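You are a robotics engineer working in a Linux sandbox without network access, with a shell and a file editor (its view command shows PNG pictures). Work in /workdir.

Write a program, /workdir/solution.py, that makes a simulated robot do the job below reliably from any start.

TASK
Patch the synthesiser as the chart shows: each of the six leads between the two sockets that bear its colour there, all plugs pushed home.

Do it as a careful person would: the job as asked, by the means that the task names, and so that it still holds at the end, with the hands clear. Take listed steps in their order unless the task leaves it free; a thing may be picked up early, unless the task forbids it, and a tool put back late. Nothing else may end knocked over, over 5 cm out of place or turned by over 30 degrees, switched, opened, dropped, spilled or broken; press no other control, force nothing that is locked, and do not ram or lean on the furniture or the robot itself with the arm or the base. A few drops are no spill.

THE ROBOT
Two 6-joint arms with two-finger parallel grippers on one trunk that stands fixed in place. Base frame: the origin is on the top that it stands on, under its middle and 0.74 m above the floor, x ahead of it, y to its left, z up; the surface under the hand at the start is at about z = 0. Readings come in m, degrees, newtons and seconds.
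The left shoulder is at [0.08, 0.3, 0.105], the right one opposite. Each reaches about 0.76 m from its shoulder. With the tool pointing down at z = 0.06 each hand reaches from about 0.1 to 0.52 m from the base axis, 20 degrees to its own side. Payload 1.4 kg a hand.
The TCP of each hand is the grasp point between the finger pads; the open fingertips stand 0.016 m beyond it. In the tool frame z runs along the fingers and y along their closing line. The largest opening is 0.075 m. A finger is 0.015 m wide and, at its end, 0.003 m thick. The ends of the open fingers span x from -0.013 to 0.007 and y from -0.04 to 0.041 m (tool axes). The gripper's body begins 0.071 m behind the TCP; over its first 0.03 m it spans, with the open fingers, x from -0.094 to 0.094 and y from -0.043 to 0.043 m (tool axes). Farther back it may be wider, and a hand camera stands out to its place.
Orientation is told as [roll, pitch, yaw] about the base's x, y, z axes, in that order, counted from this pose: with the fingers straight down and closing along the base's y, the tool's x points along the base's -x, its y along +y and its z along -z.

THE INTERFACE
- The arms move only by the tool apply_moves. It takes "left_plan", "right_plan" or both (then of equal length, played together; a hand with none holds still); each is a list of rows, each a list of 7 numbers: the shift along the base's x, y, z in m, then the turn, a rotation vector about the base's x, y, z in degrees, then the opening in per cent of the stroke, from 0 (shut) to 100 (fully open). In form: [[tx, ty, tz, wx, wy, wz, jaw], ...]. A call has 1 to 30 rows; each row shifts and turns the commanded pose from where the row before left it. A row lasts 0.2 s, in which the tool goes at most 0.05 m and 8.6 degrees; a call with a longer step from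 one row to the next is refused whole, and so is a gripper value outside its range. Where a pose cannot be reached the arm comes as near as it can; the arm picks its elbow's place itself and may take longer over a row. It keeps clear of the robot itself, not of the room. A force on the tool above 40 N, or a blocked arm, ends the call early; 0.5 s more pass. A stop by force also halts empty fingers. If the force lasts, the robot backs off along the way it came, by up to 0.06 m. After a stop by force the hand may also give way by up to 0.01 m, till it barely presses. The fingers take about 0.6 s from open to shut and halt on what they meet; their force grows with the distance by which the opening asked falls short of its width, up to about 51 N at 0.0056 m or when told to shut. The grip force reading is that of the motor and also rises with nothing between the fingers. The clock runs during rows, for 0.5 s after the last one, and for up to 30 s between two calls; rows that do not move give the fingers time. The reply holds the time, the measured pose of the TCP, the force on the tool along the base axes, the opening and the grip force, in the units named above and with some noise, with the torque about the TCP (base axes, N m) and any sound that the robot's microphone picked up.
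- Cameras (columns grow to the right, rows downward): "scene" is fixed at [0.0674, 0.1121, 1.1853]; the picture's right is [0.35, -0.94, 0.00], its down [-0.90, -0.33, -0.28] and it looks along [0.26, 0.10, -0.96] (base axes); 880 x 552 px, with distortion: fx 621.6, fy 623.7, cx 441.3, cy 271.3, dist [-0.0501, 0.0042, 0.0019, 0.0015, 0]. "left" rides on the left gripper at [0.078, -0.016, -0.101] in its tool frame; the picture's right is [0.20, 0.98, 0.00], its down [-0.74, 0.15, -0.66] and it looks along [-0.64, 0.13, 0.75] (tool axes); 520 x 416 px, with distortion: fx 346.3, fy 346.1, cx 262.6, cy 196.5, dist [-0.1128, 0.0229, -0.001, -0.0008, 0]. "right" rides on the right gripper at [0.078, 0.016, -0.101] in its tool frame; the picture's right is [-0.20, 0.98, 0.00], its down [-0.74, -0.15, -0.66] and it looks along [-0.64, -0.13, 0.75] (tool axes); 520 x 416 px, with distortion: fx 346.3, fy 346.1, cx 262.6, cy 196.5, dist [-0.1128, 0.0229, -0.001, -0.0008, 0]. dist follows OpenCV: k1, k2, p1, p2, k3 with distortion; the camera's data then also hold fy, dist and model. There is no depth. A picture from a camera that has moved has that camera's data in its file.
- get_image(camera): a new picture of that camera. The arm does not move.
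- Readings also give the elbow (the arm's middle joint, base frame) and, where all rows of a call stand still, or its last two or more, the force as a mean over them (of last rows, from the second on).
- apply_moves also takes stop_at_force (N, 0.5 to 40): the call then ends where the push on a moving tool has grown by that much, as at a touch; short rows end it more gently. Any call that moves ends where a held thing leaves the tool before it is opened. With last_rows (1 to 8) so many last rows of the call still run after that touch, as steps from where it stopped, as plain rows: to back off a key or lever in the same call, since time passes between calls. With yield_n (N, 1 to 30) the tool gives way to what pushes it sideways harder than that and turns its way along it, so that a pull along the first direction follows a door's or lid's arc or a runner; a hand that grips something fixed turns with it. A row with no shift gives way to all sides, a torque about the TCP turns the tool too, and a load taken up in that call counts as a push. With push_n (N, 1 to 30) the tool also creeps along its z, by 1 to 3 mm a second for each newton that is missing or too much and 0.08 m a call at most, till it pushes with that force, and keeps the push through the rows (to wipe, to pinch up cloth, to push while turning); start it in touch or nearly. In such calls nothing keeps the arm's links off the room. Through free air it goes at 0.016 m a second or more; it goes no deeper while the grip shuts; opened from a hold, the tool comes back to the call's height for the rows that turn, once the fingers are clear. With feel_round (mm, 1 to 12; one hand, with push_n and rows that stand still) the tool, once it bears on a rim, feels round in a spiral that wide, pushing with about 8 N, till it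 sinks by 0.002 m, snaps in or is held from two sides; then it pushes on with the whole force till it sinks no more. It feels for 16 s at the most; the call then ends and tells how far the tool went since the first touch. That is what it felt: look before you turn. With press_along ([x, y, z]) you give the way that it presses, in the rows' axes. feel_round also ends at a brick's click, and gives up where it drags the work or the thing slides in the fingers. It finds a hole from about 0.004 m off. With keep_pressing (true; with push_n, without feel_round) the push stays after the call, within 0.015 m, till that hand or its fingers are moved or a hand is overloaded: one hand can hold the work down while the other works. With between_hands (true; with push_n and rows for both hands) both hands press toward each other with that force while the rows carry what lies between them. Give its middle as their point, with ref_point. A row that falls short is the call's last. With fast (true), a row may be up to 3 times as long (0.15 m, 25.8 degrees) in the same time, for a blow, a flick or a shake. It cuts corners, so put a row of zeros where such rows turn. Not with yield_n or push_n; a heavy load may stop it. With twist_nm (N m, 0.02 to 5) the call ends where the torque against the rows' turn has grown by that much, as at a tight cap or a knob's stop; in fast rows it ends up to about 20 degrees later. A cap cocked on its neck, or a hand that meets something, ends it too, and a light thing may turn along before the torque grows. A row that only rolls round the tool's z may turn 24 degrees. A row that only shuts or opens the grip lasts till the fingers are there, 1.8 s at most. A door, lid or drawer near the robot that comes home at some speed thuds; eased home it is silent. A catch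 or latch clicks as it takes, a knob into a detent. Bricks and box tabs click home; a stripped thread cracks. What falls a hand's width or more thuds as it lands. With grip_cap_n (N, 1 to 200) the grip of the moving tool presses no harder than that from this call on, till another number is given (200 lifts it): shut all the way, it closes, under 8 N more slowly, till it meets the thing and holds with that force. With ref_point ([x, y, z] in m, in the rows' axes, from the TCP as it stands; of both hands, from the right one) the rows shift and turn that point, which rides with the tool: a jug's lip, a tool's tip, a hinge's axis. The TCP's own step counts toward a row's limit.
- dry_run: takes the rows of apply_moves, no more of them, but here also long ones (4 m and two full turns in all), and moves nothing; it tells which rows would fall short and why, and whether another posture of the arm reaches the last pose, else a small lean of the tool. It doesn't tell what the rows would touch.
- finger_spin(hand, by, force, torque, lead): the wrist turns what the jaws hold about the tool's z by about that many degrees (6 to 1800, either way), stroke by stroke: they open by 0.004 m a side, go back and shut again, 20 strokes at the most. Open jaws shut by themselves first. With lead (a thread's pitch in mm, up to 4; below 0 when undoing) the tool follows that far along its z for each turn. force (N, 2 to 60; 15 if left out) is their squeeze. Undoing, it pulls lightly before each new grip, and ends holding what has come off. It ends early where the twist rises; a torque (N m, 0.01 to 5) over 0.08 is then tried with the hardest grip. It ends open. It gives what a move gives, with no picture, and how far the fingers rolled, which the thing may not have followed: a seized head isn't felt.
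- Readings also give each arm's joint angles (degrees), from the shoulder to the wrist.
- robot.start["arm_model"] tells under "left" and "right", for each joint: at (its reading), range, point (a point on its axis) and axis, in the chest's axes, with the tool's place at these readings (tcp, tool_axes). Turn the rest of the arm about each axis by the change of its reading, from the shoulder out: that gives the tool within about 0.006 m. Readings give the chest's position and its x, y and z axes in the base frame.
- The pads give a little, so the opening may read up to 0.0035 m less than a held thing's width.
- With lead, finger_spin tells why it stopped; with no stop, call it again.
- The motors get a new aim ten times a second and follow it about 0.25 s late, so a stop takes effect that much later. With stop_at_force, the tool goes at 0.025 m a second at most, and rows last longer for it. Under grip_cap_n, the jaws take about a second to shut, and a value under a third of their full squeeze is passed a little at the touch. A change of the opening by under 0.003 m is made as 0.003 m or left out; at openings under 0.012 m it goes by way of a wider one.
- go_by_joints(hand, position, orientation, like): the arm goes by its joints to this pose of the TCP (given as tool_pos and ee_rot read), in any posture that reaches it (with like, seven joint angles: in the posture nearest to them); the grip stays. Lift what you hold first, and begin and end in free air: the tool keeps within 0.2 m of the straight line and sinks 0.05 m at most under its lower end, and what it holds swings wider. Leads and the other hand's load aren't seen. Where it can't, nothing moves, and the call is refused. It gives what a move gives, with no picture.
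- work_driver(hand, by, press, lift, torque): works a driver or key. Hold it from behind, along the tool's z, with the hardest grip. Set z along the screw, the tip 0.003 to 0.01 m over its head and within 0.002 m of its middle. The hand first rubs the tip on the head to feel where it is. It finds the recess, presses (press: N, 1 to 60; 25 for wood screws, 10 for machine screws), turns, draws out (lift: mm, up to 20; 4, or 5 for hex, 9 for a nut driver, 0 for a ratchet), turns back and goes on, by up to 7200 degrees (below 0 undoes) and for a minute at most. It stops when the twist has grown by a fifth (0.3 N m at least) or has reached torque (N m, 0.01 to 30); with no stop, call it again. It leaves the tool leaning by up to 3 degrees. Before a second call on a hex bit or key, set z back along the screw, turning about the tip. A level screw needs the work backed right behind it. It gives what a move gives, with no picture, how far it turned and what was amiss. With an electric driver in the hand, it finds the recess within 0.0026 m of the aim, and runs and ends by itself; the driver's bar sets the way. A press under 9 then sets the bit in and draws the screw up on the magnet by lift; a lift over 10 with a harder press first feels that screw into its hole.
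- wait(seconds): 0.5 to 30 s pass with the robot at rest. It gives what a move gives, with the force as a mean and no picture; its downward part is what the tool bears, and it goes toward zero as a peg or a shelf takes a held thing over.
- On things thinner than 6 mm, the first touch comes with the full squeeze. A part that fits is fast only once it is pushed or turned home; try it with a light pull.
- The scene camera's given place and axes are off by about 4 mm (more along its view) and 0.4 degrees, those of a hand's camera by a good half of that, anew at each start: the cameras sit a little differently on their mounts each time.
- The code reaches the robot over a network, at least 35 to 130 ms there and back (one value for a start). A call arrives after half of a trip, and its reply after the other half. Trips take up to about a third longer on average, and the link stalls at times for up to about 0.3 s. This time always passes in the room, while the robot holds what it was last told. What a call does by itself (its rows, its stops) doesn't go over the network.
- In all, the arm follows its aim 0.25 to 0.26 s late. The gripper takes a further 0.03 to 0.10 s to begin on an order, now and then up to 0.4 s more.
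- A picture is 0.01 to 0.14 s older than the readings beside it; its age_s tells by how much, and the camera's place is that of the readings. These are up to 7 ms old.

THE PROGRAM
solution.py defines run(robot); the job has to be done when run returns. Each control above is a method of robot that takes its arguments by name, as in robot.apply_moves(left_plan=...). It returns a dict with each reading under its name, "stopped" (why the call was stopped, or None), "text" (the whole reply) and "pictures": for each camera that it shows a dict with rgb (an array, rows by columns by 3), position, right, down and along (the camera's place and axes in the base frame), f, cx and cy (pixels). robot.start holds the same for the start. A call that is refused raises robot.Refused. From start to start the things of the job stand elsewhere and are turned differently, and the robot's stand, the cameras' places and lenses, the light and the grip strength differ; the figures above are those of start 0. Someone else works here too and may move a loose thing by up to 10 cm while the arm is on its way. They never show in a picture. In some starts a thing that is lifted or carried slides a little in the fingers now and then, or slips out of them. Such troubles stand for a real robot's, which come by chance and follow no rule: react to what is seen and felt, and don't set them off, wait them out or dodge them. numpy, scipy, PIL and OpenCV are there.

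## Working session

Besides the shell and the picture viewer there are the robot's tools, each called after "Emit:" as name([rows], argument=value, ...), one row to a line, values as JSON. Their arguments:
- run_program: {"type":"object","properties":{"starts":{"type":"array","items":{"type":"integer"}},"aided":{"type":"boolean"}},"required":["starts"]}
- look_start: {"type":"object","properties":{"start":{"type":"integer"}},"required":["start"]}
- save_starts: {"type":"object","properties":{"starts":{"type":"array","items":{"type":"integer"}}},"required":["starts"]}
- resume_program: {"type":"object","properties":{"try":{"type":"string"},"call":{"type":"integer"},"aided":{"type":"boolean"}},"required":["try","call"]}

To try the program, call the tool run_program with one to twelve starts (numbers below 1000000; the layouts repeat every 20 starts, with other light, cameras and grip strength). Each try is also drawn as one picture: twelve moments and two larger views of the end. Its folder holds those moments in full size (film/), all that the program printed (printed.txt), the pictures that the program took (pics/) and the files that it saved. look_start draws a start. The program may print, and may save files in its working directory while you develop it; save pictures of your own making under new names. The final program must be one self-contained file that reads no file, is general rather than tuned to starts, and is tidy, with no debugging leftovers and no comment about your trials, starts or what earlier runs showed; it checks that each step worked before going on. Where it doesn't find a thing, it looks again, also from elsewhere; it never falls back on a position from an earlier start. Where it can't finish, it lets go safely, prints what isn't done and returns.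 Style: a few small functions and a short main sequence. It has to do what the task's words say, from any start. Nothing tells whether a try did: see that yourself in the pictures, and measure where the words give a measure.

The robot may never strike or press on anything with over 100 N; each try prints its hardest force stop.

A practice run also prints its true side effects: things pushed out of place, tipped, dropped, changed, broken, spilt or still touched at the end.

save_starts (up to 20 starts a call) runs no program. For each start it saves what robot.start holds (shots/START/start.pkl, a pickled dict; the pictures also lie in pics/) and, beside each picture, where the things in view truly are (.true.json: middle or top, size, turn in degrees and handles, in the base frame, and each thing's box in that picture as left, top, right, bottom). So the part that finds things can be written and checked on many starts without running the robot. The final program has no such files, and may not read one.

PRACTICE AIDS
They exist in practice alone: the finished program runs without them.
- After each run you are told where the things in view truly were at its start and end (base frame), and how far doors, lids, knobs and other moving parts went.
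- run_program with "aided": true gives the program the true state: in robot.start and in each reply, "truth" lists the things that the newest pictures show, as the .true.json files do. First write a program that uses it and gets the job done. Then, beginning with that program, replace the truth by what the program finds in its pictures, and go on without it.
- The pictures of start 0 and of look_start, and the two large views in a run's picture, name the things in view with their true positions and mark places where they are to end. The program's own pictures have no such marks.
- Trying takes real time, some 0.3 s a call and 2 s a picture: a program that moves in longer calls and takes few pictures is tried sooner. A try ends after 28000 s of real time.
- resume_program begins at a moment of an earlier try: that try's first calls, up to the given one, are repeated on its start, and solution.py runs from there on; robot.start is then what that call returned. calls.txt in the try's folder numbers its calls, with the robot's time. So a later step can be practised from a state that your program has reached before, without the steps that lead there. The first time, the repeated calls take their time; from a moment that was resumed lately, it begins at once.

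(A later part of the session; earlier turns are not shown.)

```bash
cd /workdir && cat p1_arm.py
```

```text
"""Patch the synthesiser as its chart shows.

The hand cameras find the socket grid, which also serves to calibrate both arms, and read the
chart. Each plug is picked up as it lies. The right hand then holds it by its pin while the left
one takes it in line with its fingers, steers the pin into the socket by sight and rocks it home.
Lengths are in metres and angles in degrees; a pose is a position and a rotation matrix.
"""
import itertools
from contextlib import suppress

import cv2
import numpy as np
from scipy.interpolate import interp1d
from scipy.optimize import least_squares
from scipy.spatial.transform import Rotation, Slerp

X, Y, Z = np.eye(3)

# The arm. Its joints: base, shoulder, elbow, wrist pitch, wrist swing, wrist roll.
UPPER_ARM, FOREARM, WRIST = 0.264, np.array([0.245, 0, 0.06]), 0.074
PADS = 0.012 * Z                                  # the point that holds a plug, seen from the TCP
HAND = np.array([0.044, 0, 0.1663]) + PADS
TOOL_AHEAD = np.array([[0, 0, 1.0], [0, 1, 0], [-1, 0, 0]])
TOOL_DOWN = np.diag([-1.0, 1, -1])
LOWEST = np.array([-130, -60, -58, -87, -87, -117.0])
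HIGHEST = np.array([130, 110, 51, 87, 87, 117.0])
STROKE = 0.075
# Outlines in tool axes, from the pads: a finger as (x, thickness, z), then body and camera.
FINGER = np.array([[[-0.004, 0.003, 0.004], [0.007, 0.003, 0.004]],
                   [[-0.026, 0.009, -0.026], [0.010, 0.009, -0.026]],
                   [[-0.045, 0.024, -0.060], [0.013, 0.024, -0.060]],
                   [[-0.045, 0.026, -0.085], [0.016, 0.026, -0.085]]])
BODY = np.array([[x, y, z] for x in (-0.094, -0.045, 0.02) for y in (-0.043, 0, 0.043)
                 for z in (-0.068, -0.12)]
                + [[x, y, z] for x, z in ((0.09, -0.105), (0.1, -0.14)) for y in (-0.04, 0, 0.04)])

# Ways to bring a pose into reach as (shift outward, lean outward, swing), the least first.
EASINGS = sorted(itertools.product((0, 0.03, -0.03, 0.06, -0.06, 0.1), range(-40, 80, 2), (0, -8, 8, -16, 16, -30, 30)),
                 key=lambda easing: np.abs(easing) @ (2500, 1, 2))


class Trouble(Exception):
    """A step did not work out."""


def unit(v):
    return np.asarray(v, float) / np.linalg.norm(v)


def distance(a, b):
    return float(np.linalg.norm(np.subtract(a, b)))


def turn(vector):
    """The rotation matrix of a rotation vector."""
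    return cv2.Rodrigues(np.radians(np.asarray(vector, float)))[0]


def turn_vector(R):
    return np.degrees(cv2.Rodrigues(R)[0].ravel())


def frame(z, x):
    """Axes with z as given and x as near to the given one as can be."""
    z = unit(z)
    x = unit(x - z * np.dot(x, z))
    return np.column_stack([x, np.cross(z, x), z])


def heading(degrees, dip=0.0):
    a, d = np.radians(degrees), np.radians(dip)
    return np.array([np.cos(a) * np.cos(d), np.sin(a) * np.cos(d), -np.sin(d)])


def bearing(v):
    return np.degrees(np.arctan2(v[1], v[0]))


def paced(path, step):
    """Poses along a path, one for each row. They slow down toward its end, so that the hand does not shake there."""
    places, turns = np.array([p for p, _ in path]), Rotation.from_matrix([R for _, R in path])
    lengths = np.maximum(np.linalg.norm(np.diff(places, axis=0), axis=1) / step,
                         np.degrees((turns[1:] * turns[:-1].inv()).magnitude()) / 6)
    marks = np.cumsum(np.r_[0, lengths + 1e-6])
    stops = marks[-1] - np.cumsum(np.minimum(1, 0.13 * np.arange(marks[-1] + 9)))
    stops = stops[stops > 0][::-1]
    return zip(interp1d(marks, places, axis=0)(stops), Slerp(marks, turns)(stops).as_matrix())


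def forward(foot, q):
    """The pose of the pads at these joint angles."""
    base = turn(q[0] * Z)
    upper, fore, wrist = (base @ turn(a * Y) for a in np.cumsum(q[1:4]))
    R = wrist @ turn(q[4] * Z) @ turn(q[5] * X) @ TOOL_AHEAD
    links = 0.02 * base[:, 0] + UPPER_ARM * upper[:, 2] + fore @ FOREARM + WRIST * wrist[:, 0]
    return foot + links + R @ HAND, R


def inverse(foot, p, R):
    """The joint angles for one or many poses of the pads; NaN beyond the arm's length."""
    x, y, z = np.moveaxis(p - R @ HAND - foot, -1, 0)
    base, (mx, my, mz) = np.arctan2(y, x), (R @ TOOL_AHEAD.T).T.swapaxes(0, 1)
    ahead, aside = np.cos(base) * mx + np.sin(base) * my, np.cos(base) * my - np.sin(base) * mx
    pitch = np.arctan2(-mz[0], ahead[0])
    pitch = pitch + 2 * np.pi * (pitch < -2)
    u, v = np.hypot(x, y) - 0.02 - WRIST * np.cos(pitch), z + WRIST * np.sin(pitch)
    d, a, b = np.hypot(u, v), UPPER_ARM, np.linalg.norm(FOREARM)
    with np.errstate(invalid="ignore"):
        shoulder = np.arctan2(u, v) - np.arccos((a * a + d * d - b * b) / (2 * a * d))
        elbow = np.arccos((d * d - a * a - b * b) / (2 * a * b)) - np.arctan2(FOREARM[0], FOREARM[2])
        return np.degrees([base, shoulder, elbow, pitch - shoulder - elbow,
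                           np.arcsin(aside[0]), np.arctan2(-aside[2], aside[1])]).T


def snapped(text):
    return "snap" in text


def finger_points(width):
    """Corner points of both fingers at this opening: finger, station, corner, xyz."""
    inner = FINGER * [1, 0, 1]
    one = np.concatenate([inner, FINGER], axis=1) + Y * width / 2
    return np.array([one, one * [1, -1, 1]])


class Arm:
    """One arm with its camera. Poses are true ones: the readings put right by `errors`."""

    def __init__(self, robot, name, room):
        self.robot, self.name, self.room = robot, name, room
        start = robot.start
        base_joint = start["arm_model"][name]["point"][0]
        self.foot = np.add(start["chest position"], np.multiply(base_joint, [1, 1, 0]))
        self.errors = np.zeros(15)       # of the joints' zeros, the camera's turn and place, and the foot's place
        self.white = np.ones(3)          # the colour of the panel in this camera
        self.opening, self.hold = STROKE, None
        self.misses = []                 # poses at which taking a plug has failed
        self.note(start)
        self.first = self.aim = p, R = self.read
        camera = start["pictures"][name]
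        self.mount = R.T @ (camera["position"] - p), R.T @ camera_axes(camera)

    def note(self, reply):
        roll, pitch, yaw = reply[self.name + "_ee_rot"]
        R = turn(yaw * Z) @ turn(pitch * Y) @ turn(roll * X) @ TOOL_DOWN
        self.read = reply[self.name + "_tool_pos"] + R @ PADS, R
        self.width, self.force = reply[self.name + "_grip_width"], reply[self.name + "_ft_force"]

    def pose_at(self, q):
        return forward(self.foot + self.errors[12:], q + self.errors[:6])

    def joints(self, p, R):
        return inverse(self.foot + self.errors[12:], p, R) - self.errors[:6]

    def true_pose(self, read=None):
        return self.pose_at(inverse(self.foot, *(read or self.read)))

    def camera_pose(self, p, R):
        return p + R @ (self.mount[0] + self.errors[9:12]), R @ turn(self.errors[6:9]) @ self.mount[1]

    def slack(self, p, R):
        """How far the nearest joint is from its limit at this pose. A stretched elbow has little to give."""
        q = self.joints(p, R)
        return np.nan_to_num(np.minimum((q - LOWEST) / [1, 1, 2, 1, 1, 1], HIGHEST - q).min(-1), nan=-90)

    def outward(self, p):
        return unit((p - self.foot) * [1, 1, 0])

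    def reachable(self, p, R):
        """The pose, changed as little as it takes to be in reach."""
        out = self.outward(p)
        for shift, lean, swing in EASINGS:
            pose = p + out * shift, turn(swing * Z) @ turn(lean * np.cross(out, Z)) @ R
            if self.slack(*pose) > 2:
                return pose
        raise Trouble(f"the {self.name} hand cannot reach {np.round(p, 3)}")

    def follow(self, poses, step=0.035, **options):
        """Go straight from pose to pose, as far as the joints allow, in rows of `step`; gives the replies' text."""
        rows, (p0, R0) = [], self.aim
        for pose in paced([self.true_pose(self.aim), *poses], step):
            if self.slack(*pose) < -10:
                raise Trouble(f"the {self.name} hand cannot reach {np.round(pose[0], 3)}")
            p1, R1 = forward(self.foot, np.clip(self.joints(*pose), LOWEST, HIGHEST))
            shift, twist = p1 - R1 @ PADS - p0 + R0 @ PADS, turn_vector(R1 @ R0.T)
            count = 1 + int(max(np.linalg.norm(shift) / 0.045, np.linalg.norm(twist) / 8))
            rows += [np.r_[shift, twist] / count] * count
            p0, R0 = p1, R1
        self.aim = p0, R0
        return "".join(self.send(rows[i:i + 30], **options) for i in range(0, len(rows), 30))

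    def send(self, rows, **options):
        plan = [[*map(float, row), 100 * self.opening / STROKE] for row in rows]
        reply = self.robot.apply_moves(**{self.name + "_plan": plan}, **options)
        self.note(reply)
        if reply["stopped"] or "out of reach" in reply["text"]:
            self.aim = self.read
            if not snapped(reply["text"]):          # the jolt of a plug that snaps home may end the call
                raise Trouble(f"the {self.name} arm stopped short")
        return reply["text"]

    def grip(self, opening, squeeze=200):
        self.opening = opening
        self.send([np.zeros(6)], grip_cap_n=squeeze)

    def shift(self, by, step=0.02):
        """Move the aim by this much, whatever the hand touches."""
        p, R = self.true_pose(self.aim)
        return self.follow([(p + by, R)], step)

    def lift(self, by):
        """Stop pressing and rise this far from where the hand is."""
        self.follow([(self.true_pose()[0] + Z * by, self.true_pose(self.aim)[1])], 0.02)

    def go(self, p, R, step=0.02):
        """Go from free air straight to a nearby pose, making up for the arm's sag."""
        self.aim = self.read
        self.follow([(p, R)], step)

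    def way(self, p, R, height):
        """Poses that lead up, across and down to the given pose. The pads cross at `height` or more."""
        def aloft(p, R):
            return p + Z * max(0, height - p[2], self.room.intrusion(p + BODY @ R.T).max())

        p0, R0 = self.true_pose()
        q0, q1 = self.joints(p0, R0), self.joints(*self.reachable(p, R))
        top0, top1 = aloft(p0, R0), aloft(p, R)
        radii = [distance(a[:2], self.foot[:2]) for a in (p0, p)]
        bearings = [bearing(a - self.foot) for a in (p0, p)]
        poses = [(p0 + (top0 - p0) * k, R0) for k in (0.25, 0.5, 1) if top0[2] > p0[2] + 0.002]
        count = 1 + int(max(distance(top0, top1) / 0.035, np.abs(q1 - q0).max() / 7))
        for k in np.linspace(0, 1, count + 1)[1:]:
            radius, angle, z = (np.interp(k, (0, 1), pair) for pair in (radii, bearings, (top0[2], top1[2])))
            axes = self.pose_at(q0 + (q1 - q0) * k)[1]
            poses.append((aloft(np.r_[(self.foot + radius * heading(angle))[:2], z], axes), axes))
        poses += [(top1 + (p - top1) * k, R) for k in (0.5, 0.75, 1) if top1[2] > p[2]]
        return [self.reachable(*pose) for pose in poses]

    def travel(self, p, R, height=0.16):
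        self.aim = self.read
        self.follow(self.way(p, R, height))

    def view_pose(self, eye, target, camera_side=None):
        """The pose that puts the camera near `eye` with `target` in sight beyond the fingers."""
        sight = unit([0, -0.22, 1])

        def misfit(q):
            place, axes = self.camera_pose(*self.pose_at(q))
            return np.r_[(place - eye) * 4, (axes @ sight - unit(target - place)) * 5,
                         (q[5] - (camera_side or 0)) * (0.02 if camera_side else 0.002)]

        guess = [np.clip(bearing(eye - self.foot), -90, 90), 0, 0, 50, 0, camera_side or 0]
        return self.pose_at(least_squares(misfit, guess, bounds=(LOWEST + 7, HIGHEST - 7), max_nfev=30).x)

    def look(self):
        return View(self, self.robot.get_image(camera=self.name)["pictures"][self.name])


def camera_axes(camera):
    left, _, right = np.linalg.svd(np.column_stack([camera["right"], camera["down"], camera["along"]]))
    return left @ right
```

```bash
cd /workdir && cat p3_plan.py && cat dev.py
```

```text
# Grips: the angle from the fingers to the plug, and the pads' place along the plug.
BY_PIN = 122, 0.0225
UPRIGHT_GRIPS = [(angle, 0.001) for angle in (16, 22, 28, 34)]
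BODY_GRIPS = [(angle, -0.002) for angle in (30, 45, 60, 70, 80, 90, 100, -30, -45, -55, -65, -75)]
PIN_GRIPS = [(angle, 0.022) for angle in (114, 122, 130)]
CARRY_GRIPS = [(sign * angle, -0.002) for sign in (1, -1) for angle in range(45, 136, 15)]
PARTING_GRIPS = [(122, 0.024), (105, 0.026), (-100, 0.024), (-115, 0.024), (65, -0.028), (-55, -0.028)]
OPEN, HOVER, SWING, TETHER = 0.026, 0.04, 32, 0.22
TOUCH, PUSH, PULL, STIFFNESS = 14, 19, -10, 750          # newtons, and the arm's newtons per metre
ROCKING = np.interp(range(30), (1, 3, 8, 15, 24, 29), (0, 5, -7.5, 10, -12.5, 0))
SEATING = (4, 0, -4, 0)
POSTS = ((0, 0, 0.06, 0.4), (0.06, 0.3, 0.07, 0.17), (0.06, -0.3, 0.07, 0.17))          # x, y, radius, height
LAYING_SPOTS = [(-0.13, y) for y in np.arange(-0.24, 0.25, 0.04)] + list(
    itertools.product((-0.08, -0.04, 0, 0.04), (-0.29, -0.25, -0.21, 0.21, 0.25, 0.29)))
ATTITUDES = Rotation.random(12000, random_state=0).as_matrix()
MEETING_SPOTS = np.array(list(itertools.product((0.2, 0.25, 0.3, 0.35), np.arange(-0.1, 0.36, 0.05),
                                                (0.17, 0.22, 0.26, 0.3))))


def cheapest(plans):
    """The best of these plans, each a tuple that begins with its cost."""
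    return min(plans, key=lambda plan: plan[0], default=(np.inf, None))


def fixtures(synth, loose=()):
    """Points on the case, its knobs and plugs, the chart, the robot's own posts and these loose plugs."""
    top = np.array([[x, y, 0] for x in np.linspace(*CASE[:, 0], 18) for y in np.linspace(*CASE[:, 1], 31)])
    rim = top[(top[:, :2] == CASE[:, None]).any((0, 2))]
    knobs = [ring(KNOB_TOP, 0, 0.012) + socket_place(column, 0) * Y + KNOB_X * X for column in range(COLUMNS)]
    plugs = [ring(z, 0, radius) + socket_place(*socket) for socket in synth.plugged
             for z, radius in ((0.012, 0.007), (0.024, 0.007), (0.04, 0.003))]
    chart = [CHART_FOOT + CHART_UP * up + Y * y for up in np.arange(0, 0.3, 0.03) for y in np.arange(-0.26, 0.27, 0.04)]
    posts = [ring(z, 0, radius) + [x, y, 0] for x, y, radius, height in POSTS for z in np.arange(height, 0, -0.04)]
    return np.concatenate([synth.point(np.concatenate([rim, rim - 0.025 * Z, *knobs, *plugs, chart])), *posts,
                           *(part for plug in loose for part in plug.parts())])


def clearance(synth, things, p, R, opening):
    """How far the gripper stays off these points and, but for its fingertips, off the ground."""
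    x, y, z = ((things - p) @ R).T
    back, front, thickness = (np.interp(-z, -FINGER[:, 0, 2], a) for a in (*FINGER[:, :, 0].T, FINGER[:, 0, 1]))
    solids = ([back - x, x - front, abs(y) - opening / 2 - thickness, z - 0.004, -0.085 - z],
              [-0.094 - x, x - 0.02, abs(y) - 0.043, z + 0.068, -0.2 - z],
              [-x, x - 0.1, abs(y) - 0.04, z + 0.1, -0.15 - z])
    outline = p + np.concatenate([BODY, finger_points(opening)[:, 1:].reshape(-1, 3)]) @ R.T
    return min(*(np.max(sides, axis=0).min() for sides in solids), (outline[:, 2] - synth.ground(outline)).min())


def risk(arm, synth, things, poses, opening):
    """0 for poses well in reach and clear of things, more near the limits, infinite beyond them."""
    slack = min(arm.slack(*pose) for pose in poses)
    gap = min(clearance(synth, things, *pose, opening) for pose in poses) if slack > 2 else 0
    if gap < 0.002:
        return np.inf
    return max(0, 1 - slack / 8) + 2 * max(0, 1 - gap / 0.012)


def gripping(middle, axes, grip, back=0.0, swing=0.0):
    """The pose that grips a plug with these axes so, or stands back and swings away from it."""
    R = axes @ turn(-Y * (grip[0] + swing))
    return middle + axes[..., 2] * grip[1] - R[..., 2] * back, R


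def from_above(plug, grip, lean=0):
    """The axes of a lying plug for a hand that takes it from above, leaning sideways."""
    return frame(plug.axis, turn(plug.axis * lean) @ Z * np.sign(grip[0]))


def first_look(arm, synth, things, middle, axes, grip):
    """A pose that sees the plug from another side than the grip does, as broadside as may be."""
    plans = []
    for swing, lean in ((0, 0), (-SWING, 0), (SWING, 0), (0, -30), (0, 30), (-20, 0), (20, 0)):
        pose = gripping(middle, axes @ turn(Z * lean), grip, HOVER, swing)
        sight = unit(middle - arm.camera_pose(*pose)[0])
        cost = risk(arm, synth, things, [pose], OPEN) + abs(sight @ axes[:, 2]) - np.hypot(swing, lean) / 15
        plans.append((cost, pose))
    return arm.reachable(*cheapest(plans)[1])


def picks(arm, synth, things, plug, grips):
    """The ways to take a lying plug with one of these grips as (cost, grip, lean), best first."""
    found = []
    for grip, lean in itertools.product(grips, (0, -12, 12, -24, 24)):
        poses = [gripping(plug.middle, from_above(plug, grip, lean), grip, back) for back in (0, HOVER)]
        slant = (np.degrees(np.arccos(-poses[0][1][2, 2])) / 50) ** 2
        missed = sum(max(0, 2 - np.linalg.norm(turn_vector(poses[0][1] @ R.T)) / 15)
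                     for p, R in arm.misses if distance(p, poses[0][0]) < 0.02)
        cost = risk(arm, synth, things, poses, OPEN) + slant + missed + (lean / 20) ** 2 + 0.2 * (grip[0] < 0)
        found.append((cost, grip, lean))
    return sorted(pick for pick in found if pick[0] < np.inf)


def best_pick(arms, synth, things, plug):
    """The best way to take a plug for plugging in, by its body with the left hand or by its pin with the right."""
    left, right = arms
    plans = [(cost, left, *way) for cost, *way in picks(left, synth, things, plug, BODY_GRIPS)]
    plans += [(cost + 6 * abs(plug.axis[2]), right, *way)
              for cost, *way in picks(right, synth, things, plug, PIN_GRIPS)]
    return cheapest(plans)


def crowd(plug, others):
    """The pair that this plug makes with its nearest neighbour, or None if it lies free."""
    if isinstance(plug, Pair):
        return plug
    gap, other = cheapest((distance(plug.middle, other.middle), other) for other in others)
    if gap > 0.03:
        return None
    flat = plug.axes[:, 1]
    return Pair(plug.middle + flat * PAIR_HALF * np.sign(flat @ (other.middle - plug.middle)), plug.axis)


def laying_places(left, synth, other_end, tied, taken):
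    """How a plug may lie for the left hand to take, its lead drawn out behind it, as (cost, plug)."""
    things, places = fixtures(synth), []
    for x, y in LAYING_SPOTS:
        spot = synth.point(np.array([x, y, 0])) * [1, 1, 0] + Z * (BOARD_Z + PLUG_HALF)
        span = distance(spot, other_end)
        crowding = sum(distance(spot, at) < 0.07 for at in taken)
        cost = 10 * abs(span - 0.2) + 100 * tied * max(0, span - TETHER) + 3 * crowding
        for swing in (0, -40, 40, -80, 80):
            plug = Plug(spot, heading(bearing(spot - other_end) + swing))
            taking = cheapest(picks(left, synth, things, plug, BODY_GRIPS[2::3]))[0]
            places.append((cost + abs(swing) / 60 + taking, plug))
    return [place for place in places if place[0] < np.inf]


def best_place(arm, synth, places, grip):
    """The pose at which a hand with this grip best lets go of a plug, and its cost."""
    things, dip, plans = fixtures(synth), max(0, 60 - abs(grip[0])), []
    for cost, place in places:
        plug = place.moved(Z * PIN_TIP * np.sin(np.radians(dip)), 0, dip)
        poses = [gripping(plug.middle, from_above(plug, grip), grip, back) for back in (0, HOVER)]
        plans.append((cost + min(risk(arm, synth, things, poses, OPEN), 20), poses[0]))
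    return cheapest(plans)


def best_ferry(arms, synth, things, plug, places):
    """The best way to take a plug so as to move it to one of these places: (cost, arm, grip, lean)."""
    return cheapest((cost + best_place(arm, synth, places, grip)[0], arm, grip, lean)
                    for arm in arms for cost, grip, lean in picks(arm, synth, things, plug, CARRY_GRIPS)[:8])


def meeting(arms, synth, spot, grips, other_end, tied):
    """The best way for the hands to share a plug at this spot: its cost and the plug's axes for each of them."""
    axes = np.concatenate([np.stack([ATTITUDES, ATTITUDES @ turn(Z * roll)], 1) for roll in (90, -90)])
    cost = np.zeros(len(axes))
    for i, grip in enumerate(grips):
        fingers = axes[:, i] @ turn(-Y * grip[0])[:, 2]
        likely = (fingers[:, 2] < 0.2) & (fingers @ arms[i].outward(spot) > 0.15)
        axes, cost = axes[likely], cost[likely]
    stances = [[(0, 0), (HOVER / 2, 0), (HOVER, swing)] if swing else [(0, 0)]
               for swing in (SWING * (grips[0] in UPRIGHT_GRIPS), -SWING)]
    for i, (arm, grip) in enumerate(zip(arms, grips)):
        slack = np.min([arm.slack(*gripping(spot, axes[:, i], grip, *stance)) for stance in stances[i]], axis=0)
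        axes, cost = axes[slack > 4], (cost + 2 * np.maximum(0, 1 - slack / 16))[slack > 4]
    for i, grip in enumerate(grips):
        for stance in stances[i]:
            p, R = gripping(spot, axes[:, i], grip, *stance)
            outline = p[:, None] + np.r_[BODY, [-HAND]] @ R.swapaxes(1, 2)
            cost += 50 * synth.intrusion(outline).max(1)
    span = np.linalg.norm(spot - 0.04 * axes[:, 0, :, 2] - other_end, axis=1)
    cost += 4 * span + (60 if tied else 10) * np.maximum(0, span - TETHER)
    return (cost.min(), dict(zip(arms, axes[cost.argmin()]))) if len(cost) else (np.inf, None)


def best_meetings(arms, synth, stages, other_end, tied):
    """A spot where the hands can share a plug with each of these pairs of grips, and how they do."""
    plans = []
    for spot in sorted(MEETING_SPOTS, key=lambda spot: distance(spot[:2], other_end[:2]))[:72]:
        costs, ways = zip(*(meeting(arms, synth, spot, grips, other_end, tied) for grips in stages))
        plans.append((sum(costs), spot, ways))
    cost, *plan = cheapest(plans)
    if cost == np.inf:
        raise Trouble("the hands cannot meet")
    return plan


def push_axes(arm, synth, held, socket):
    """The tool's axes that hold the plug square over this socket, with room to push, rock and see it."""
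    things, target, plans = fixtures(synth), synth.socket(socket), []
    for swing in range(-90, 91, 15):
        R = frame(-synth.axes[:, 2], turn(Z * swing) @ -arm.outward(target)) @ turn(-Y * held.angle())
        poses = [(target + Z * z - R @ held.tip, R) for z in (-0.014, 0.015, 0.045)]
        room = min(arm.slack(target - Z * (PUSH / STIFFNESS + 0.01) - tilted @ held.tip, tilted)
                   for tilted in (R @ turn(Y * tilt) for tilt in (-6, 6)))
        sight = np.linspace(target, arm.camera_pose(*poses[1])[0], 20)[:13, :2]
        hidden = sum(max(0, 2 - np.linalg.norm(sight - synth.socket(other)[:2], axis=1).min() / 0.01)
                     for other in synth.plugged)
        plans.append((risk(arm, synth, things, poses, 0.022) + max(0, 1 - room / 2) + hidden + (swing / 60) ** 2, R))
    cost, R = cheapest(plans)
    if cost == np.inf:
        raise Trouble("the socket is out of reach")
    return R


def upright_grip(arm, synth, sockets):
    """The grip most in line with the fingers that brings these sockets into reach."""
    for grip in UPRIGHT_GRIPS:
        with suppress(Trouble):
            for socket in sockets:
                push_axes(arm, synth, in_fingers(grip), socket)
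            return grip
    raise Trouble("a socket is out of reach")


def work_order(leads):
    """The leads' colours from the far rows to the near ones, so that plugs do not hide empty sockets."""
    def hidden(order):
        return sum((column, row + 1) in leads[earlier]
                   for earlier, later in itertools.combinations(order, 2) for column, row in leads[later])

    by_rows = sorted(leads, key=lambda colour: sum(row for _, row in leads[colour]))
    return min(itertools.permutations(by_rows), key=hidden)


def route(synth, sockets, lying):
    """A lead's sockets in the order of work, and the side (1 is left) on which its second plug is to wait.

    That plug needs slack to lie flat on the board, so the first socket has to be near that side."""
    side = np.sign(synth.local(lying)[1])
    if max(socket_place(*socket)[1] * side for socket in sockets) < 0:
        side = -side
    return sorted(sockets, key=lambda socket: -socket_place(*socket)[1] * side), side


# ---- development hooks (never part of the final file)
import pickle as _pk, time as _tm, sys as _sys, traceback as _tb
np.set_printoptions(precision=4,suppress=True,linewidth=200)
FORCE={}; LOG=[]; EV=[]; JOB=[]; CALLS=[0]; T0=_tm.time(); SIMT=[0]
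def cname(c):
    h=np.angle(c,deg=True)%360
    return min({'red':28,'orange':54,'yellow':79,'green':170,'blue':245,'purple':305}.items(),key=lambda kv:abs(kv[1]-h))[0]
def ev(*a): EV.append(f"{SIMT[0]:.0f}/{_tm.time()-T0:.0f} c{CALLS[0]} v{len(LOG)-1} "+' '.join(str(x) for x in a))
class _Robot:
    def __init__(s,r): s.r=r; s.start=r.start; s.Refused=r.Refused
    def __getattr__(s,n):
        f=getattr(s.r,n)
        def g(**k):
            if _tm.time()-T0>MAXT[0]: raise Abort()
            CALLS[0]+=1; r=f(**k); SIMT[0]=r.get('time',SIMT[0]); s.last=r
            if n=='apply_moves':
                FORCE.update({a:r[a+'_ft_force'] for a in ('left','right')})
                x=[l for l in r['text'].split('\n') if not l.strip().startswith(('left_','right_','chest','time','stops so far')) and 'allow a turn' not in l and l.strip()]
                if x or r['stopped']: ev('  !',r['stopped'],str(x)[:200],*([r[a+k] for a in ('left','right') for k in ('_tool_pos','_ee_rot','_ft_force')] if r['stopped'] else []))
            return r
        return g
def _devlook(self):
    r=self.robot.get_image(camera=self.name); pic=r['pictures'][self.name]
    v=View(self,pic); v.truth=r.get('truth'); v.n=len(LOG)
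    f=_sys._getframe(1); tag=f.f_code.co_name+'<'+f.f_back.f_code.co_name
    s=JOB[0].synth
    LOG.append(dict(cam=self.name,pic={**pic,'rgb':cv2.imencode('.png',pic['rgb'])[1]},width=self.width,errors=self.errors.copy(),white=self.white.copy(),truth=v.truth,tag=tag,mount=self.mount,foot=self.foot,plugged=dict(s.plugged),call=CALLS[0],force=FORCE.get(self.name)))
    return v
Arm.look=_devlook
def _mm(v): return (np.asarray(v)*1000).round(1)
def _pl(p): return 'PAIR'*isinstance(p,Pair)+f"{_mm(p.middle).round()} h{bearing(p.axis):.0f} d{-np.degrees(np.arcsin(p.axis[2])):.0f}"
def _wrap(name,fmt,obj=None):
    f=getattr(obj,name) if obj else globals()[name]
    def g(*a,**k):
        r=f(*a,**k); t=fmt(r,*a,**k)
        if t: ev(name,t)
        return r
    if obj: setattr(obj,name,g)
    else: globals()[name]=g
def _held(r,view,colour,synth,guess,on_panel=False):
    LOG[view.n].update(colour=colour,guess=(guess.middle,guess.angle()),held=(r.middle,r.axes),on_panel=on_panel,pose=(view.place,view.axes),located=getattr(view,'located',None))
    P_,R_=view.tool(); p=r.carried(P_,R_); loc=synth.local(p.tip); so=min(SOCKETS,key=lambda s:distance(socket_place(*s),loc))
    tr=[t for t in view.truth or [] if t['name']==cname(colour)+' plug' and distance(t['centre'],p.middle)<0.03]
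    return (f"T{tr[0]['tilt']}/z{tr[0]['centre'][2]*1000:.0f} " if tr else '')+f"{cname(colour)} {_mm(r.middle)} tip{so}{_mm(loc-socket_place(*so))} sw{(bearing(-R_[:,0])-bearing(p.tip-view.arm.foot)+180)%360-180:.0f}{'' if view.located else ' NOLOC'}"+(' PANEL' if on_panel else '')+(' BLIND' if r is guess else '')
_wrap('held_plug',_held)
_wrap('locate',lambda r,s,v:setattr(v,'located',r),Synth)
_wrap('loose_plugs',lambda r,v,c,s:r and cname(c)+' '+'; '.join(map(_pl,r)))
_wrap('fit_loose_plug',lambda r,vs,c,s,g:len(vs)>1 and _pl(r[0])+f' m{r[1]:.2f}')
def _rh(r,v,colour,synth,guess,pivot,sure,*k):
    LOG[v.n].update(plug=(r[0].middle,r[0].axes),colour=colour,open=cv2.imencode('.png',(v.open*255).astype(np.uint8))[1],guess=(guess.middle,guess.axes),pivot=pivot,sure=sure,k=k)
    tr=[t for t in v.truth or [] if t['name']==cname(colour)+' plug']
    tr=min(tr,key=lambda t:distance(t['centre'],r[0].middle)) if tr else None
    e=f" err{_mm((r[0].middle+r[0].axis*0.001-tr['centre'])@r[0].axes).round()} T{tr['tilt']}/{tr['yaw']+90:.0f}" if tr else ''
    return f"{v.arm.name[0]}{'L' if pivot is Z else 'H'} d{_mm((r[0].middle-guess.middle)@guess.axes)} t{np.degrees(np.arccos(min(1,r[0].axis@guess.axis))):.0f} m{r[1]:.2f} {_pl(r[0])}"+e+f" q{inverse(v.arm.foot,*v.read).round().astype(int)}"
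_wrap('refit',_rh)
_wrap('grip',lambda r,a,o,*k:o==0 and f'{a.name} w{a.width}',Arm)
_wrap('pair_up',lambda r,*a:str(r and {cname(c):s for c,s in r.items()}))
_wrap('best_meetings',lambda r,arms,s,st,o,t:f"span{distance(r[0],o)*1000:.0f} "+' '.join(_pl(Plug(r[0],w[arms[0]][:,2])) for w in r[1]))
_wrap('best_ferry',lambda r,*a:f"{r[0]:.1f}"+(f" {r[1].name} a{r[2][0]} l{r[3]}" if r[1] else ''))
_wrap('lay',lambda r,s,c,a:f"{a.name} a{a.hold[0]} at {_mm(s.last_seen[c]).round()}",Patcher)
_wrap('spread',lambda r,s,p:_pl(p),Patcher)
_wrap('measure',lambda r,s,v,c,p:'ok '+_pl(r) if r else 'REJECT '+_pl(p),Patcher)
_wrap('take',lambda r,s,c,p,arm,a,l:f"{arm.name} a{a[0]} l{l} w{arm.width}",Patcher)
_wrap('plug_in',lambda r,s,c,so:f"===== {cname(c)} {so}",Patcher)
_wrap('seek',lambda r,s,v:f'{r} {_mm(s.origin)}',Synth)
def _gu(r,v,s,so):
    tr=[t for t in v.truth or [] if t['name']==cname(s.plugged[so])+' plug' and distance(t['centre'][:2],s.socket(so)[:2])<0.015]
    return f'{so} {r*1000:.1f}'+(f" T{tr[0]['centre'][2]*1000-72:.0f}" if tr else '')
_wrap('gap_under',_gu)
_wrap('let_go',lambda r,s,so:f'{r*1000:.1f}',Patcher)
_wrap('inspect',lambda r,s:f'redo {s.redo} n{len(s.synth.plugged)}',Patcher)
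_wrap('unplug',lambda r,s,so:f"{so}",Patcher)
_rock=Patcher.press
def _r(s,held,load,tilts,done=snapped):
    out=[]; a=s.left; z0=held.carried(*a.true_pose()).tip[2]-s.synth.origin[2]
    def d(t):
        r=bool(done and done(t)); out.append(f"{(held.carried(*a.true_pose()).tip[2]-s.synth.origin[2])*1000:.1f}/{FORCE['left'][2]:.0f}"); return r
    r=_rock(s,held,load,tilts,d); ev('rock',load,f'{z0*1000:.1f}:',' '.join(out),r); return r
Patcher.press=_r
STATE={}; MAXT=[5400]; MAXTROUBLE=[6]
def snap(**kw):
    j=JOB[0]
    STATE[CALLS[0]]=_pk.dumps(dict(arms=[{k:v for k,v in a.__dict__.items() if k not in('robot','room')} for a in j.arms],synth={k:v for k,v in j.synth.__dict__.items() if k not in('sightings','map')},job={k:v for k,v in j.__dict__.items() if k not in('left','right','arms','synth')},**kw))
def restore(robot,run,call):
    import glob
    D=_pk.load(open(sorted(glob.glob(f'/workdir/runs/{run}*'))[-1]+'/state.pkl','rb')); S=_pk.loads(D['state'][call])
    j=Patcher.__new__(Patcher); JOB.append(j); j.left,j.right=j.arms=Arm.__new__(Arm),Arm.__new__(Arm)
    for a,d in zip(j.arms,S['arms']): a.__dict__.update(d); a.robot=robot; a.errors=np.r_[a.errors,0,0,0][:15]
    j.synth=Synth(None); j.synth.__dict__.update(S['synth']); j.synth.map=D['map']; j.__dict__.update(S['job']); j.left.room=j.right.room=j.synth; CALLS[0]=call
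    return j,S
_ph=Patcher.push_home
def _h(s,c,so):
    snap(colour=c,socket=so); return _ph(s,c,so)
Patcher.push_home=_h
_fetch=Patcher.fetch
def _p(s,c):
    snap(colour=c); ev('----- start',cname(c)); return _fetch(s,c)
Patcher.fetch=_p
_chart=Patcher.chart
def _c(s): s.leads=_chart(s); return s.leads
Patcher.chart=_c
_init=Patcher.__init__
def _i(s,r): _init(s,r); JOB.append(s)
Patcher.__init__=_i
_print=print
def print(*a):
    ev('PRINT',*a); _print(f'[{SIMT[0]:.0f}s v{len(LOG)-1}]',*a); MAXTROUBLE[0]-=1
    if MAXTROUBLE[0]==0: raise Abort()
class Abort(BaseException): pass
_run=run
def run(robot):
    try: _run(_Robot(robot))
    except Abort: _print('ABORT')
    except Exception: _print(_tb.format_exc()[-500:])
    finally:
        j=JOB[0]; s=j.synth
        _pk.dump(dict(log=LOG,origin=s.origin,axes=s.axes,map=getattr(s,'map',None),colours=s.colours,errors={a.name:a.errors for a in j.arms},white={a.name:a.white for a in j.arms}),open('log.pkl','wb'))
        _pk.dump(dict(state=STATE,map=getattr(s,'map',None)),open('state.pkl','wb'))
        open('ev.txt','w').write('\n'.join(EV)+'\n')
        _print('plugged',len(s.plugged),'views',len(LOG),'calls',CALLS[0],'real',round(_tm.time()-T0))
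```

```bash
cd /workdir && sed -n 1,300p p2_see.py
```

```text
# The synthesiser, in its own axes: from the middle of the socket grid, x away from the robot.
COLUMNS, ROWS, COLUMN_PITCH, ROW_PITCH = 6, 3, 0.046, 0.036
SOCKETS = list(itertools.product(range(COLUMNS), range(ROWS)))
PANEL_Z, BOARD_Z, LOOPS_Z = 0.061, 0.009, 0.21           # plugged leads stand in loops up to that height
CASE = np.array([[-0.066, -0.15], [0.105, 0.15]])
BOARD = np.array([[-0.16, -0.375], [0.14, 0.375]])
LEFT_BOUND = 0.44                                        # no lead lies farther to the left
KNOB_X, KNOB_TOP = 0.083, 0.014
MAP_CORNER, MAP_SIZE, MAP_PIXEL = np.array([-0.064, -0.136, 0]), (264, 544), 0.0005
# The chart behind it shows the panel a little enlarged.
CHART_FOOT, CHART_UP, CHART_MIDDLE, CHART_SCALE = np.array([0.19, 0, -PANEL_Z]), heading(0, -60), 0.148, 1.25
WOOD_HUE = 50
# A plug, from the middle of its body: rings of (place along it, half of a flat, corner radius).
PIN_TIP, BODY_HALF, PLUG_HALF, PAIR_HALF = 0.026, 0.012, 0.006, 0.0075
PLUG_PARTS = [[(end * place, 0.0035, radius) for end in (1, -1)
               for place, radius in ((0.012, 0.0005), (0.0112, 0.0018), (0.0098, 0.0025))],
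              [(-0.012, 0, 0.0042), (-0.024, 0, 0.0026)],
              [(-0.024, 0, 0.0018), (-0.030, 0, 0.0018)]]


def blur(image, sigma):
    return cv2.GaussianBlur(image, (0, 0), sigma)


def ramp(x):
    return np.clip(0.5 + 0.5 * x, 0, 1)


def peaks(score, least, spacing):
    """Rows and columns of the local maxima."""
    return np.argwhere((score > least) & (score == cv2.dilate(score, np.ones((spacing, spacing)))))


def refined(score, row, column):
    """The place (column, row) of a maximum to a fraction of a pixel."""
    lines = score[row, column - 1:column + 2], score[row - 1:row + 2, column]
    return [at + (a - c) / (2 * (a - 2 * b + c) - 1e-9) for at, (a, b, c) in zip((column, row), lines)]


def crisp(rgb):
    """The picture with its grain smoothed and its blurred edges made steps again."""
    smooth, window = blur(rgb, 0.8), np.ones((5, 5))
    low, high = cv2.erode(smooth, window), cv2.dilate(smooth, window)
    share = ((smooth - low).sum(2) / ((high - low).sum(2) + 1e-3))[..., None]
    edge = (high - low).min(2, keepdims=True) > 20
    return np.where(edge, np.where(share < 0.5, low, high), smooth)


def tint(rgb):
    """Hue and saturation of white-balanced colours as complex numbers; shade leaves them alike."""
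    r, g, b = np.moveaxis(rgb, -1, 0)
    return (r - g + 1j * (r + g - 2 * b) / 3 ** 0.5) / (r + g + b + 3)


def hue_gap(a, b):
    return np.abs(np.angle(a * np.conj(b), deg=True))


class View:
    """An undistorted picture of a hand camera and where it was taken from."""

    def __init__(self, arm, camera):
        self.arm = arm
        self.K = np.array([[camera["f"], 0, camera["cx"]], [0, camera["fy"], camera["cy"]], [0, 0, 1]])
        self.size = camera["rgb"].shape[1::-1]
        maps = cv2.initUndistortRectifyMap(self.K, np.array(camera["dist"]), None, self.K, self.size, cv2.CV_32FC1)
        self.rgb = cv2.remap(camera["rgb"], *maps, cv2.INTER_CUBIC).astype(np.float32)
        R = camera_axes(camera) @ arm.mount[1].T
        self.read = camera["position"] - R @ arm.mount[0], R
        self.place, self.axes = arm.camera_pose(*arm.true_pose(self.read))
        self.open = np.ones(self.size[::-1], np.float32)          # 1 where no gripper hides the room
        self.open[int(0.77 * self.size[1]):] = 0
        self.hide_fingers(*self.tool(), arm.width)
        self.masks, self.tints = {}, None

    def tool(self):
        offset, axes = self.arm.camera_pose(np.zeros(3), np.eye(3))
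        R = self.axes @ axes.T
        return self.place - R @ offset, R

    def pixels(self, points):
        seen = (points - self.place) @ self.axes @ self.K.T
        return seen[..., :2] / np.maximum(seen[..., 2:], 1e-3)

    def at_height(self, pixel, z):
        ray = self.axes @ np.linalg.solve(self.K, np.r_[pixel, 1])
        return self.place + ray * (z - self.place[2]) / min(ray[2], -1e-3)

    def scale(self, point):
        """Pixels per metre at this point."""
        return self.K[0, 0] / max((point - self.place) @ self.axes[:, 2], 1e-3)

    def hide_fingers(self, p, R, width):
        for finger in finger_points(width):
            for station in range(len(finger) - 1):
                corners = self.pixels(p + finger[station:station + 2].reshape(-1, 3) @ R.T)
                outline = cv2.convexHull(np.clip(corners, -5000, 5000).astype(np.int32))
                cv2.fillConvexPoly(self.open, outline, 0)
                cv2.polylines(self.open, [outline], True, 0, 6)

    def shows(self, points):
        pixels = np.clip(self.pixels(points), 0, np.subtract(self.size, 1)).astype(int)
        inside = ((pixels > 8) & (pixels < np.subtract(self.size, 8))).all(-1)
        return inside & (self.open[pixels[..., 1], pixels[..., 0]] > 0)

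    def flat(self, image, corner, across, down, size):
        """`image` as it lies on a plane; `across` and `down` are the steps of one pixel there."""
        H = self.K @ self.axes.T @ np.column_stack([across, down, corner - self.place])
        return cv2.warpPerspective(image, H, size, flags=cv2.INTER_LINEAR | cv2.WARP_INVERSE_MAP)

    def colour(self, colour):
        """How surely each pixel has this lead's colour, from 0 to 1."""
        if self.tints is None:
            self.tints = tint(crisp(self.rgb) / self.arm.white.astype(np.float32))
        if colour not in self.masks:
            tints, light = self.tints, self.rgb.max(2)
            woody = hue_gap(colour, np.exp(1j * np.radians(WOOD_HUE))) < 40
            least, hues = (0.7, 12) if woody else (0.5, 24)
            least *= np.interp(light, (165, 245), (1, 0.7))          # bright colours come out paler
            mask = ramp((abs(tints) / abs(colour) - least) / 0.15) * ramp((hues - hue_gap(tints, colour)) / 3)
            self.masks[colour] = blur((mask * (light > 5)).astype(np.float32), 0.6)
        return self.masks[colour]


def socket_place(column, row):
    return np.array([((ROWS - 1) / 2 - row) * ROW_PITCH, ((COLUMNS - 1) / 2 - column) * COLUMN_PITCH, 0])


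def socket_marks(view, around):
    """Points at panel height where the picture shows a dark hole in a ring."""
    radius = np.hypot(*np.mgrid[-15:16, -15:16]) * MAP_PIXEL
    pattern = -0.9 / (1 + np.exp((radius - 0.0026) / 0.0003)) - 0.45 * np.exp(-((radius - 0.0055) / 0.0006) ** 2)
    corner, size = around - [0.17, 0.3, 0], (680, 1200)
    grey = view.flat(view.rgb.mean(2), corner, X * MAP_PIXEL, Y * MAP_PIXEL, size)
    score = cv2.matchTemplate(grey, pattern.astype(np.float32), cv2.TM_CCOEFF_NORMED)
    marks = [corner + np.r_[np.add(refined(score, row, column), 15), 0] * MAP_PIXEL
             for row, column in peaks(score[1:-1, 1:-1], 0.6, 15) + 1
             if grey[row:row + 31, column:column + 31].std() > 4]
    return np.array([mark for mark in marks if view.shows(mark)]).reshape(-1, 3)


def lattice(marks):
    """The largest set of marks that are neighbours as sockets are: {mark's index: (column, row)}."""
    best, pitch = {}, np.array([ROW_PITCH, COLUMN_PITCH])
    for seed in range(len(marks)):
        cells, queue = {seed: (0, 0)}, [seed]
        for i in queue:
            for across, down in ((1, 0), (-1, 0), (0, 1), (0, -1)):
                misses = np.linalg.norm((marks - marks[i])[:, :2] / pitch + [down, across], axis=1)
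                j, cell = misses.argmin(), (cells[i][0] + across, cells[i][1] + down)
                if misses[j] < 0.3 and j not in cells and cell not in cells.values():
                    cells[j] = cell
                    queue.append(j)
        best = max(best, cells, key=len)
    return best


def sight_grid(view, origin, leeway):
    """The camera's pose in the synthesiser's axes from the socket grid, and whether all its rows and columns show.

    The grid is expected within about `leeway` of `origin`. None if too little of it is found."""
    marks = socket_marks(view, origin)
    found = lattice(marks)
    if len(found) < 8:
        return None
    cells = np.array(list(found.values()))
    cells -= cells.min(0)
    spare = np.array([COLUMNS, ROWS]) - 1 - cells.max(0)
    if spare.min() < 0 or spare[1] > 1:
        return None
    points, pixels = np.array([socket_place(*cell) for cell in cells]), view.pixels(marks[list(found)])
    guess = cv2.Rodrigues(view.axes.T)[0], (view.axes.T @ (origin - view.place)).reshape(3, 1)
    _, spin, offset = cv2.solvePnP(points, pixels, view.K, None, *guess, True)
    if np.std(cv2.projectPoints(points, spin, offset, view.K, None)[0][:, 0] - pixels) > 0.25:
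        return None
    axes = cv2.Rodrigues(spin)[0].T
    place = -axes @ offset.ravel()

    def doubt(shift):
        """Sockets that would be in sight but were not found, and the way from the arm's own belief."""
        unfound = np.array([socket_place(*cell) - shift for cell in SOCKETS]) - place
        return (view.shows(unfound @ axes @ view.axes.T + view.place).sum()
                + (distance(origin + place + shift, view.place) / leeway) ** 2)

    shifts = [socket_place(*cell) - socket_place(0, 0) for cell in np.ndindex(*spare + 1)]
    return place + min(shifts, key=doubt), axes, not spare.any()


class Synth:
    """Where the synthesiser stands, how its panel looks and which plugs are in it."""

    def __init__(self, origin):
        self.origin, self.axes = origin, np.eye(3)
        self.sightings = []              # (view, the camera's pose in the synthesiser's axes)
        self.colours = []
        self.plugged = {}                # socket: colour

    def point(self, local):
        return self.origin + local @ self.axes.T

    def local(self, points):
        return (points - self.origin) @ self.axes

    def socket(self, socket):
        return self.point(socket_place(*socket))

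    def outside(self, points, box):
        """How far points lie outside a rectangle on the table; below zero inside it."""
        xy = self.local(points)[..., :2]
        return np.maximum(box[0] - xy, xy - box[1]).max(-1)

    def ground(self, points):
        """The height of what lies under these points."""
        return np.where(self.outside(points, CASE) < 0, PANEL_Z, BOARD_Z * (self.outside(points, BOARD) < 0))

    def intrusion(self, points):
        """How far these points of a moving hand would have to rise to be well off the ground and the loops."""
        heights = [self.ground(points) + 0.08]
        for socket in self.plugged:
            aside = np.linalg.norm((points - self.socket(socket))[..., :2], axis=-1)
            heights.append(np.interp(aside, (0.1, 0.17), (LOOPS_Z, 0.08)))
        return np.maximum(0, np.max(heights, axis=0) - points[..., 2])

    def calibrate(self, arms):
        """Fit the synthesiser's pose and the arms' errors to all sightings of the grid."""
        usual = np.tile([1, 0.7, 0.7, 3, 1.5, 4, 0.2, 0.2, 0.2, 0.0015, 0.0015, 0.002, 0.03, 0.03, 0.01], len(arms))
        usual, ahead = np.r_[1, 1, 0.3, 1, 30, usual], 0.135 * Z

        def adopt(x):
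            x = x * usual
            self.origin, self.axes = np.r_[x[:2], PANEL_Z], turn(x[2:5])
            for arm, errors in zip(arms, x[5:].reshape(len(arms), -1)):
                arm.errors = errors

        def misfit(x):
            adopt(x)
            misses = [x] + [(arm.true_pose(arm.first)[0] - arm.first[0]) / 0.005 for arm in arms]
            for view, (place, axes) in self.sightings:
                p, R = view.arm.camera_pose(*view.arm.true_pose(view.read))
                misses += [(self.point(place + axes @ ahead) - p - R @ ahead) / 0.0007,
                           turn_vector(self.axes @ axes @ R.T) / 0.2]
            return np.concatenate(misses)

        start = np.concatenate([self.origin[:2], turn_vector(self.axes)] + [arm.errors for arm in arms])
        adopt(least_squares(misfit, start / usual, loss="soft_l1", f_scale=3, max_nfev=8).x)
        for view, (place, axes) in self.sightings:
            view.place, view.axes = self.point(place), self.axes @ axes

    def on_panel(self, view, image, margin=0):
        corner = self.point(MAP_CORNER - (X + Y) * margin * MAP_PIXEL)
        return view.flat(image, corner, *self.axes.T[:2] * MAP_PIXEL, np.add(MAP_SIZE, 2 * margin))

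    def print_on_panel(self, view, margin=0):
        """The panel's lettering from above, free of light and shade, and where it is in sight."""
        grey = self.on_panel(view, view.rgb.mean(2), margin)
        paper = blur(cv2.dilate(grey, np.ones((15, 15))), 5)
        bare = view.open * (sum(view.colour(colour) for colour in self.colours) < 0.3)
        return grey / (paper + 1), cv2.erode(self.on_panel(view, bare, margin), np.ones((3, 3))) > 0.99

    def learn_panel(self, arms):
        """Make a map of the empty panel and take each camera's white from it."""
        prints = [self.print_on_panel(view) for view, _ in self.sightings]
        weights = [seen * view.scale(self.origin) ** 4 for (_, seen), (view, _) in zip(prints, self.sightings)]
        total = sum(weights) + 1
        self.map = ((sum(w * image for w, (image, _) in zip(weights, prints)) + 1) / total).astype(np.float32)
        for arm in arms:
            white = np.median(np.concatenate([self.on_panel(view, view.rgb)[seen] for (_, seen), (view, _)
                                              in zip(prints, self.sightings) if view.arm is arm]), axis=0)
            arm.white = white / white.mean()

    def locate(self, view):
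        """Put the view's pose right by the lettering between the cables; False if too little shows."""
        image, seen = self.print_on_panel(view)
        half, reach, points, matches = 14, 12, [], []
        for row, column in itertools.product(*(range(half, n - half, half) for n in image.shape)):
            patch = np.s_[row - half:row + half + 1, column - half:column + half + 1]
            top, left = max(row - half - reach, 0), max(column - half - reach, 0)
            if not seen[patch].all() or image[patch].std() < 0.07:
                continue
            region = self.map[top:row + half + reach + 1, left:column + half + reach + 1]
            score = cv2.matchTemplate(region, image[patch], cv2.TM_CCOEFF_NORMED)
            i, j = np.unravel_index(score.argmax(), score.shape)
            if score[i, j] > 0.75 and 0 < i < score.shape[0] - 1 and 0 < j < score.shape[1] - 1:
                points.append([*np.add(refined(score, i, j), [left + half, top + half]), 0])
                matches.append([column, row, 0])
        if len(points) < 8:
            return False
        points, matches = (self.point(MAP_CORNER + np.array(a) * MAP_PIXEL) for a in (points, matches))
        pixels, place, axes = view.pixels(matches), view.place, view.axes

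        def misfit(x):
            view.place, view.axes = place + x[:3] * 0.002, turn(x[3:] * 0.4) @ axes
            return np.r_[x, (view.pixels(points) - pixels).ravel() / 0.5]

        rough = least_squares(misfit, np.zeros(6), loss="soft_l1").x
        misses = misfit(least_squares(misfit, rough, loss="cauchy").x)[6:].reshape(-1, 2)
        if (np.linalg.norm(misses, axis=1) < 2).sum() >= max(8, len(points) / 2):
            return True
        view.place, view.axes = place, axes
```

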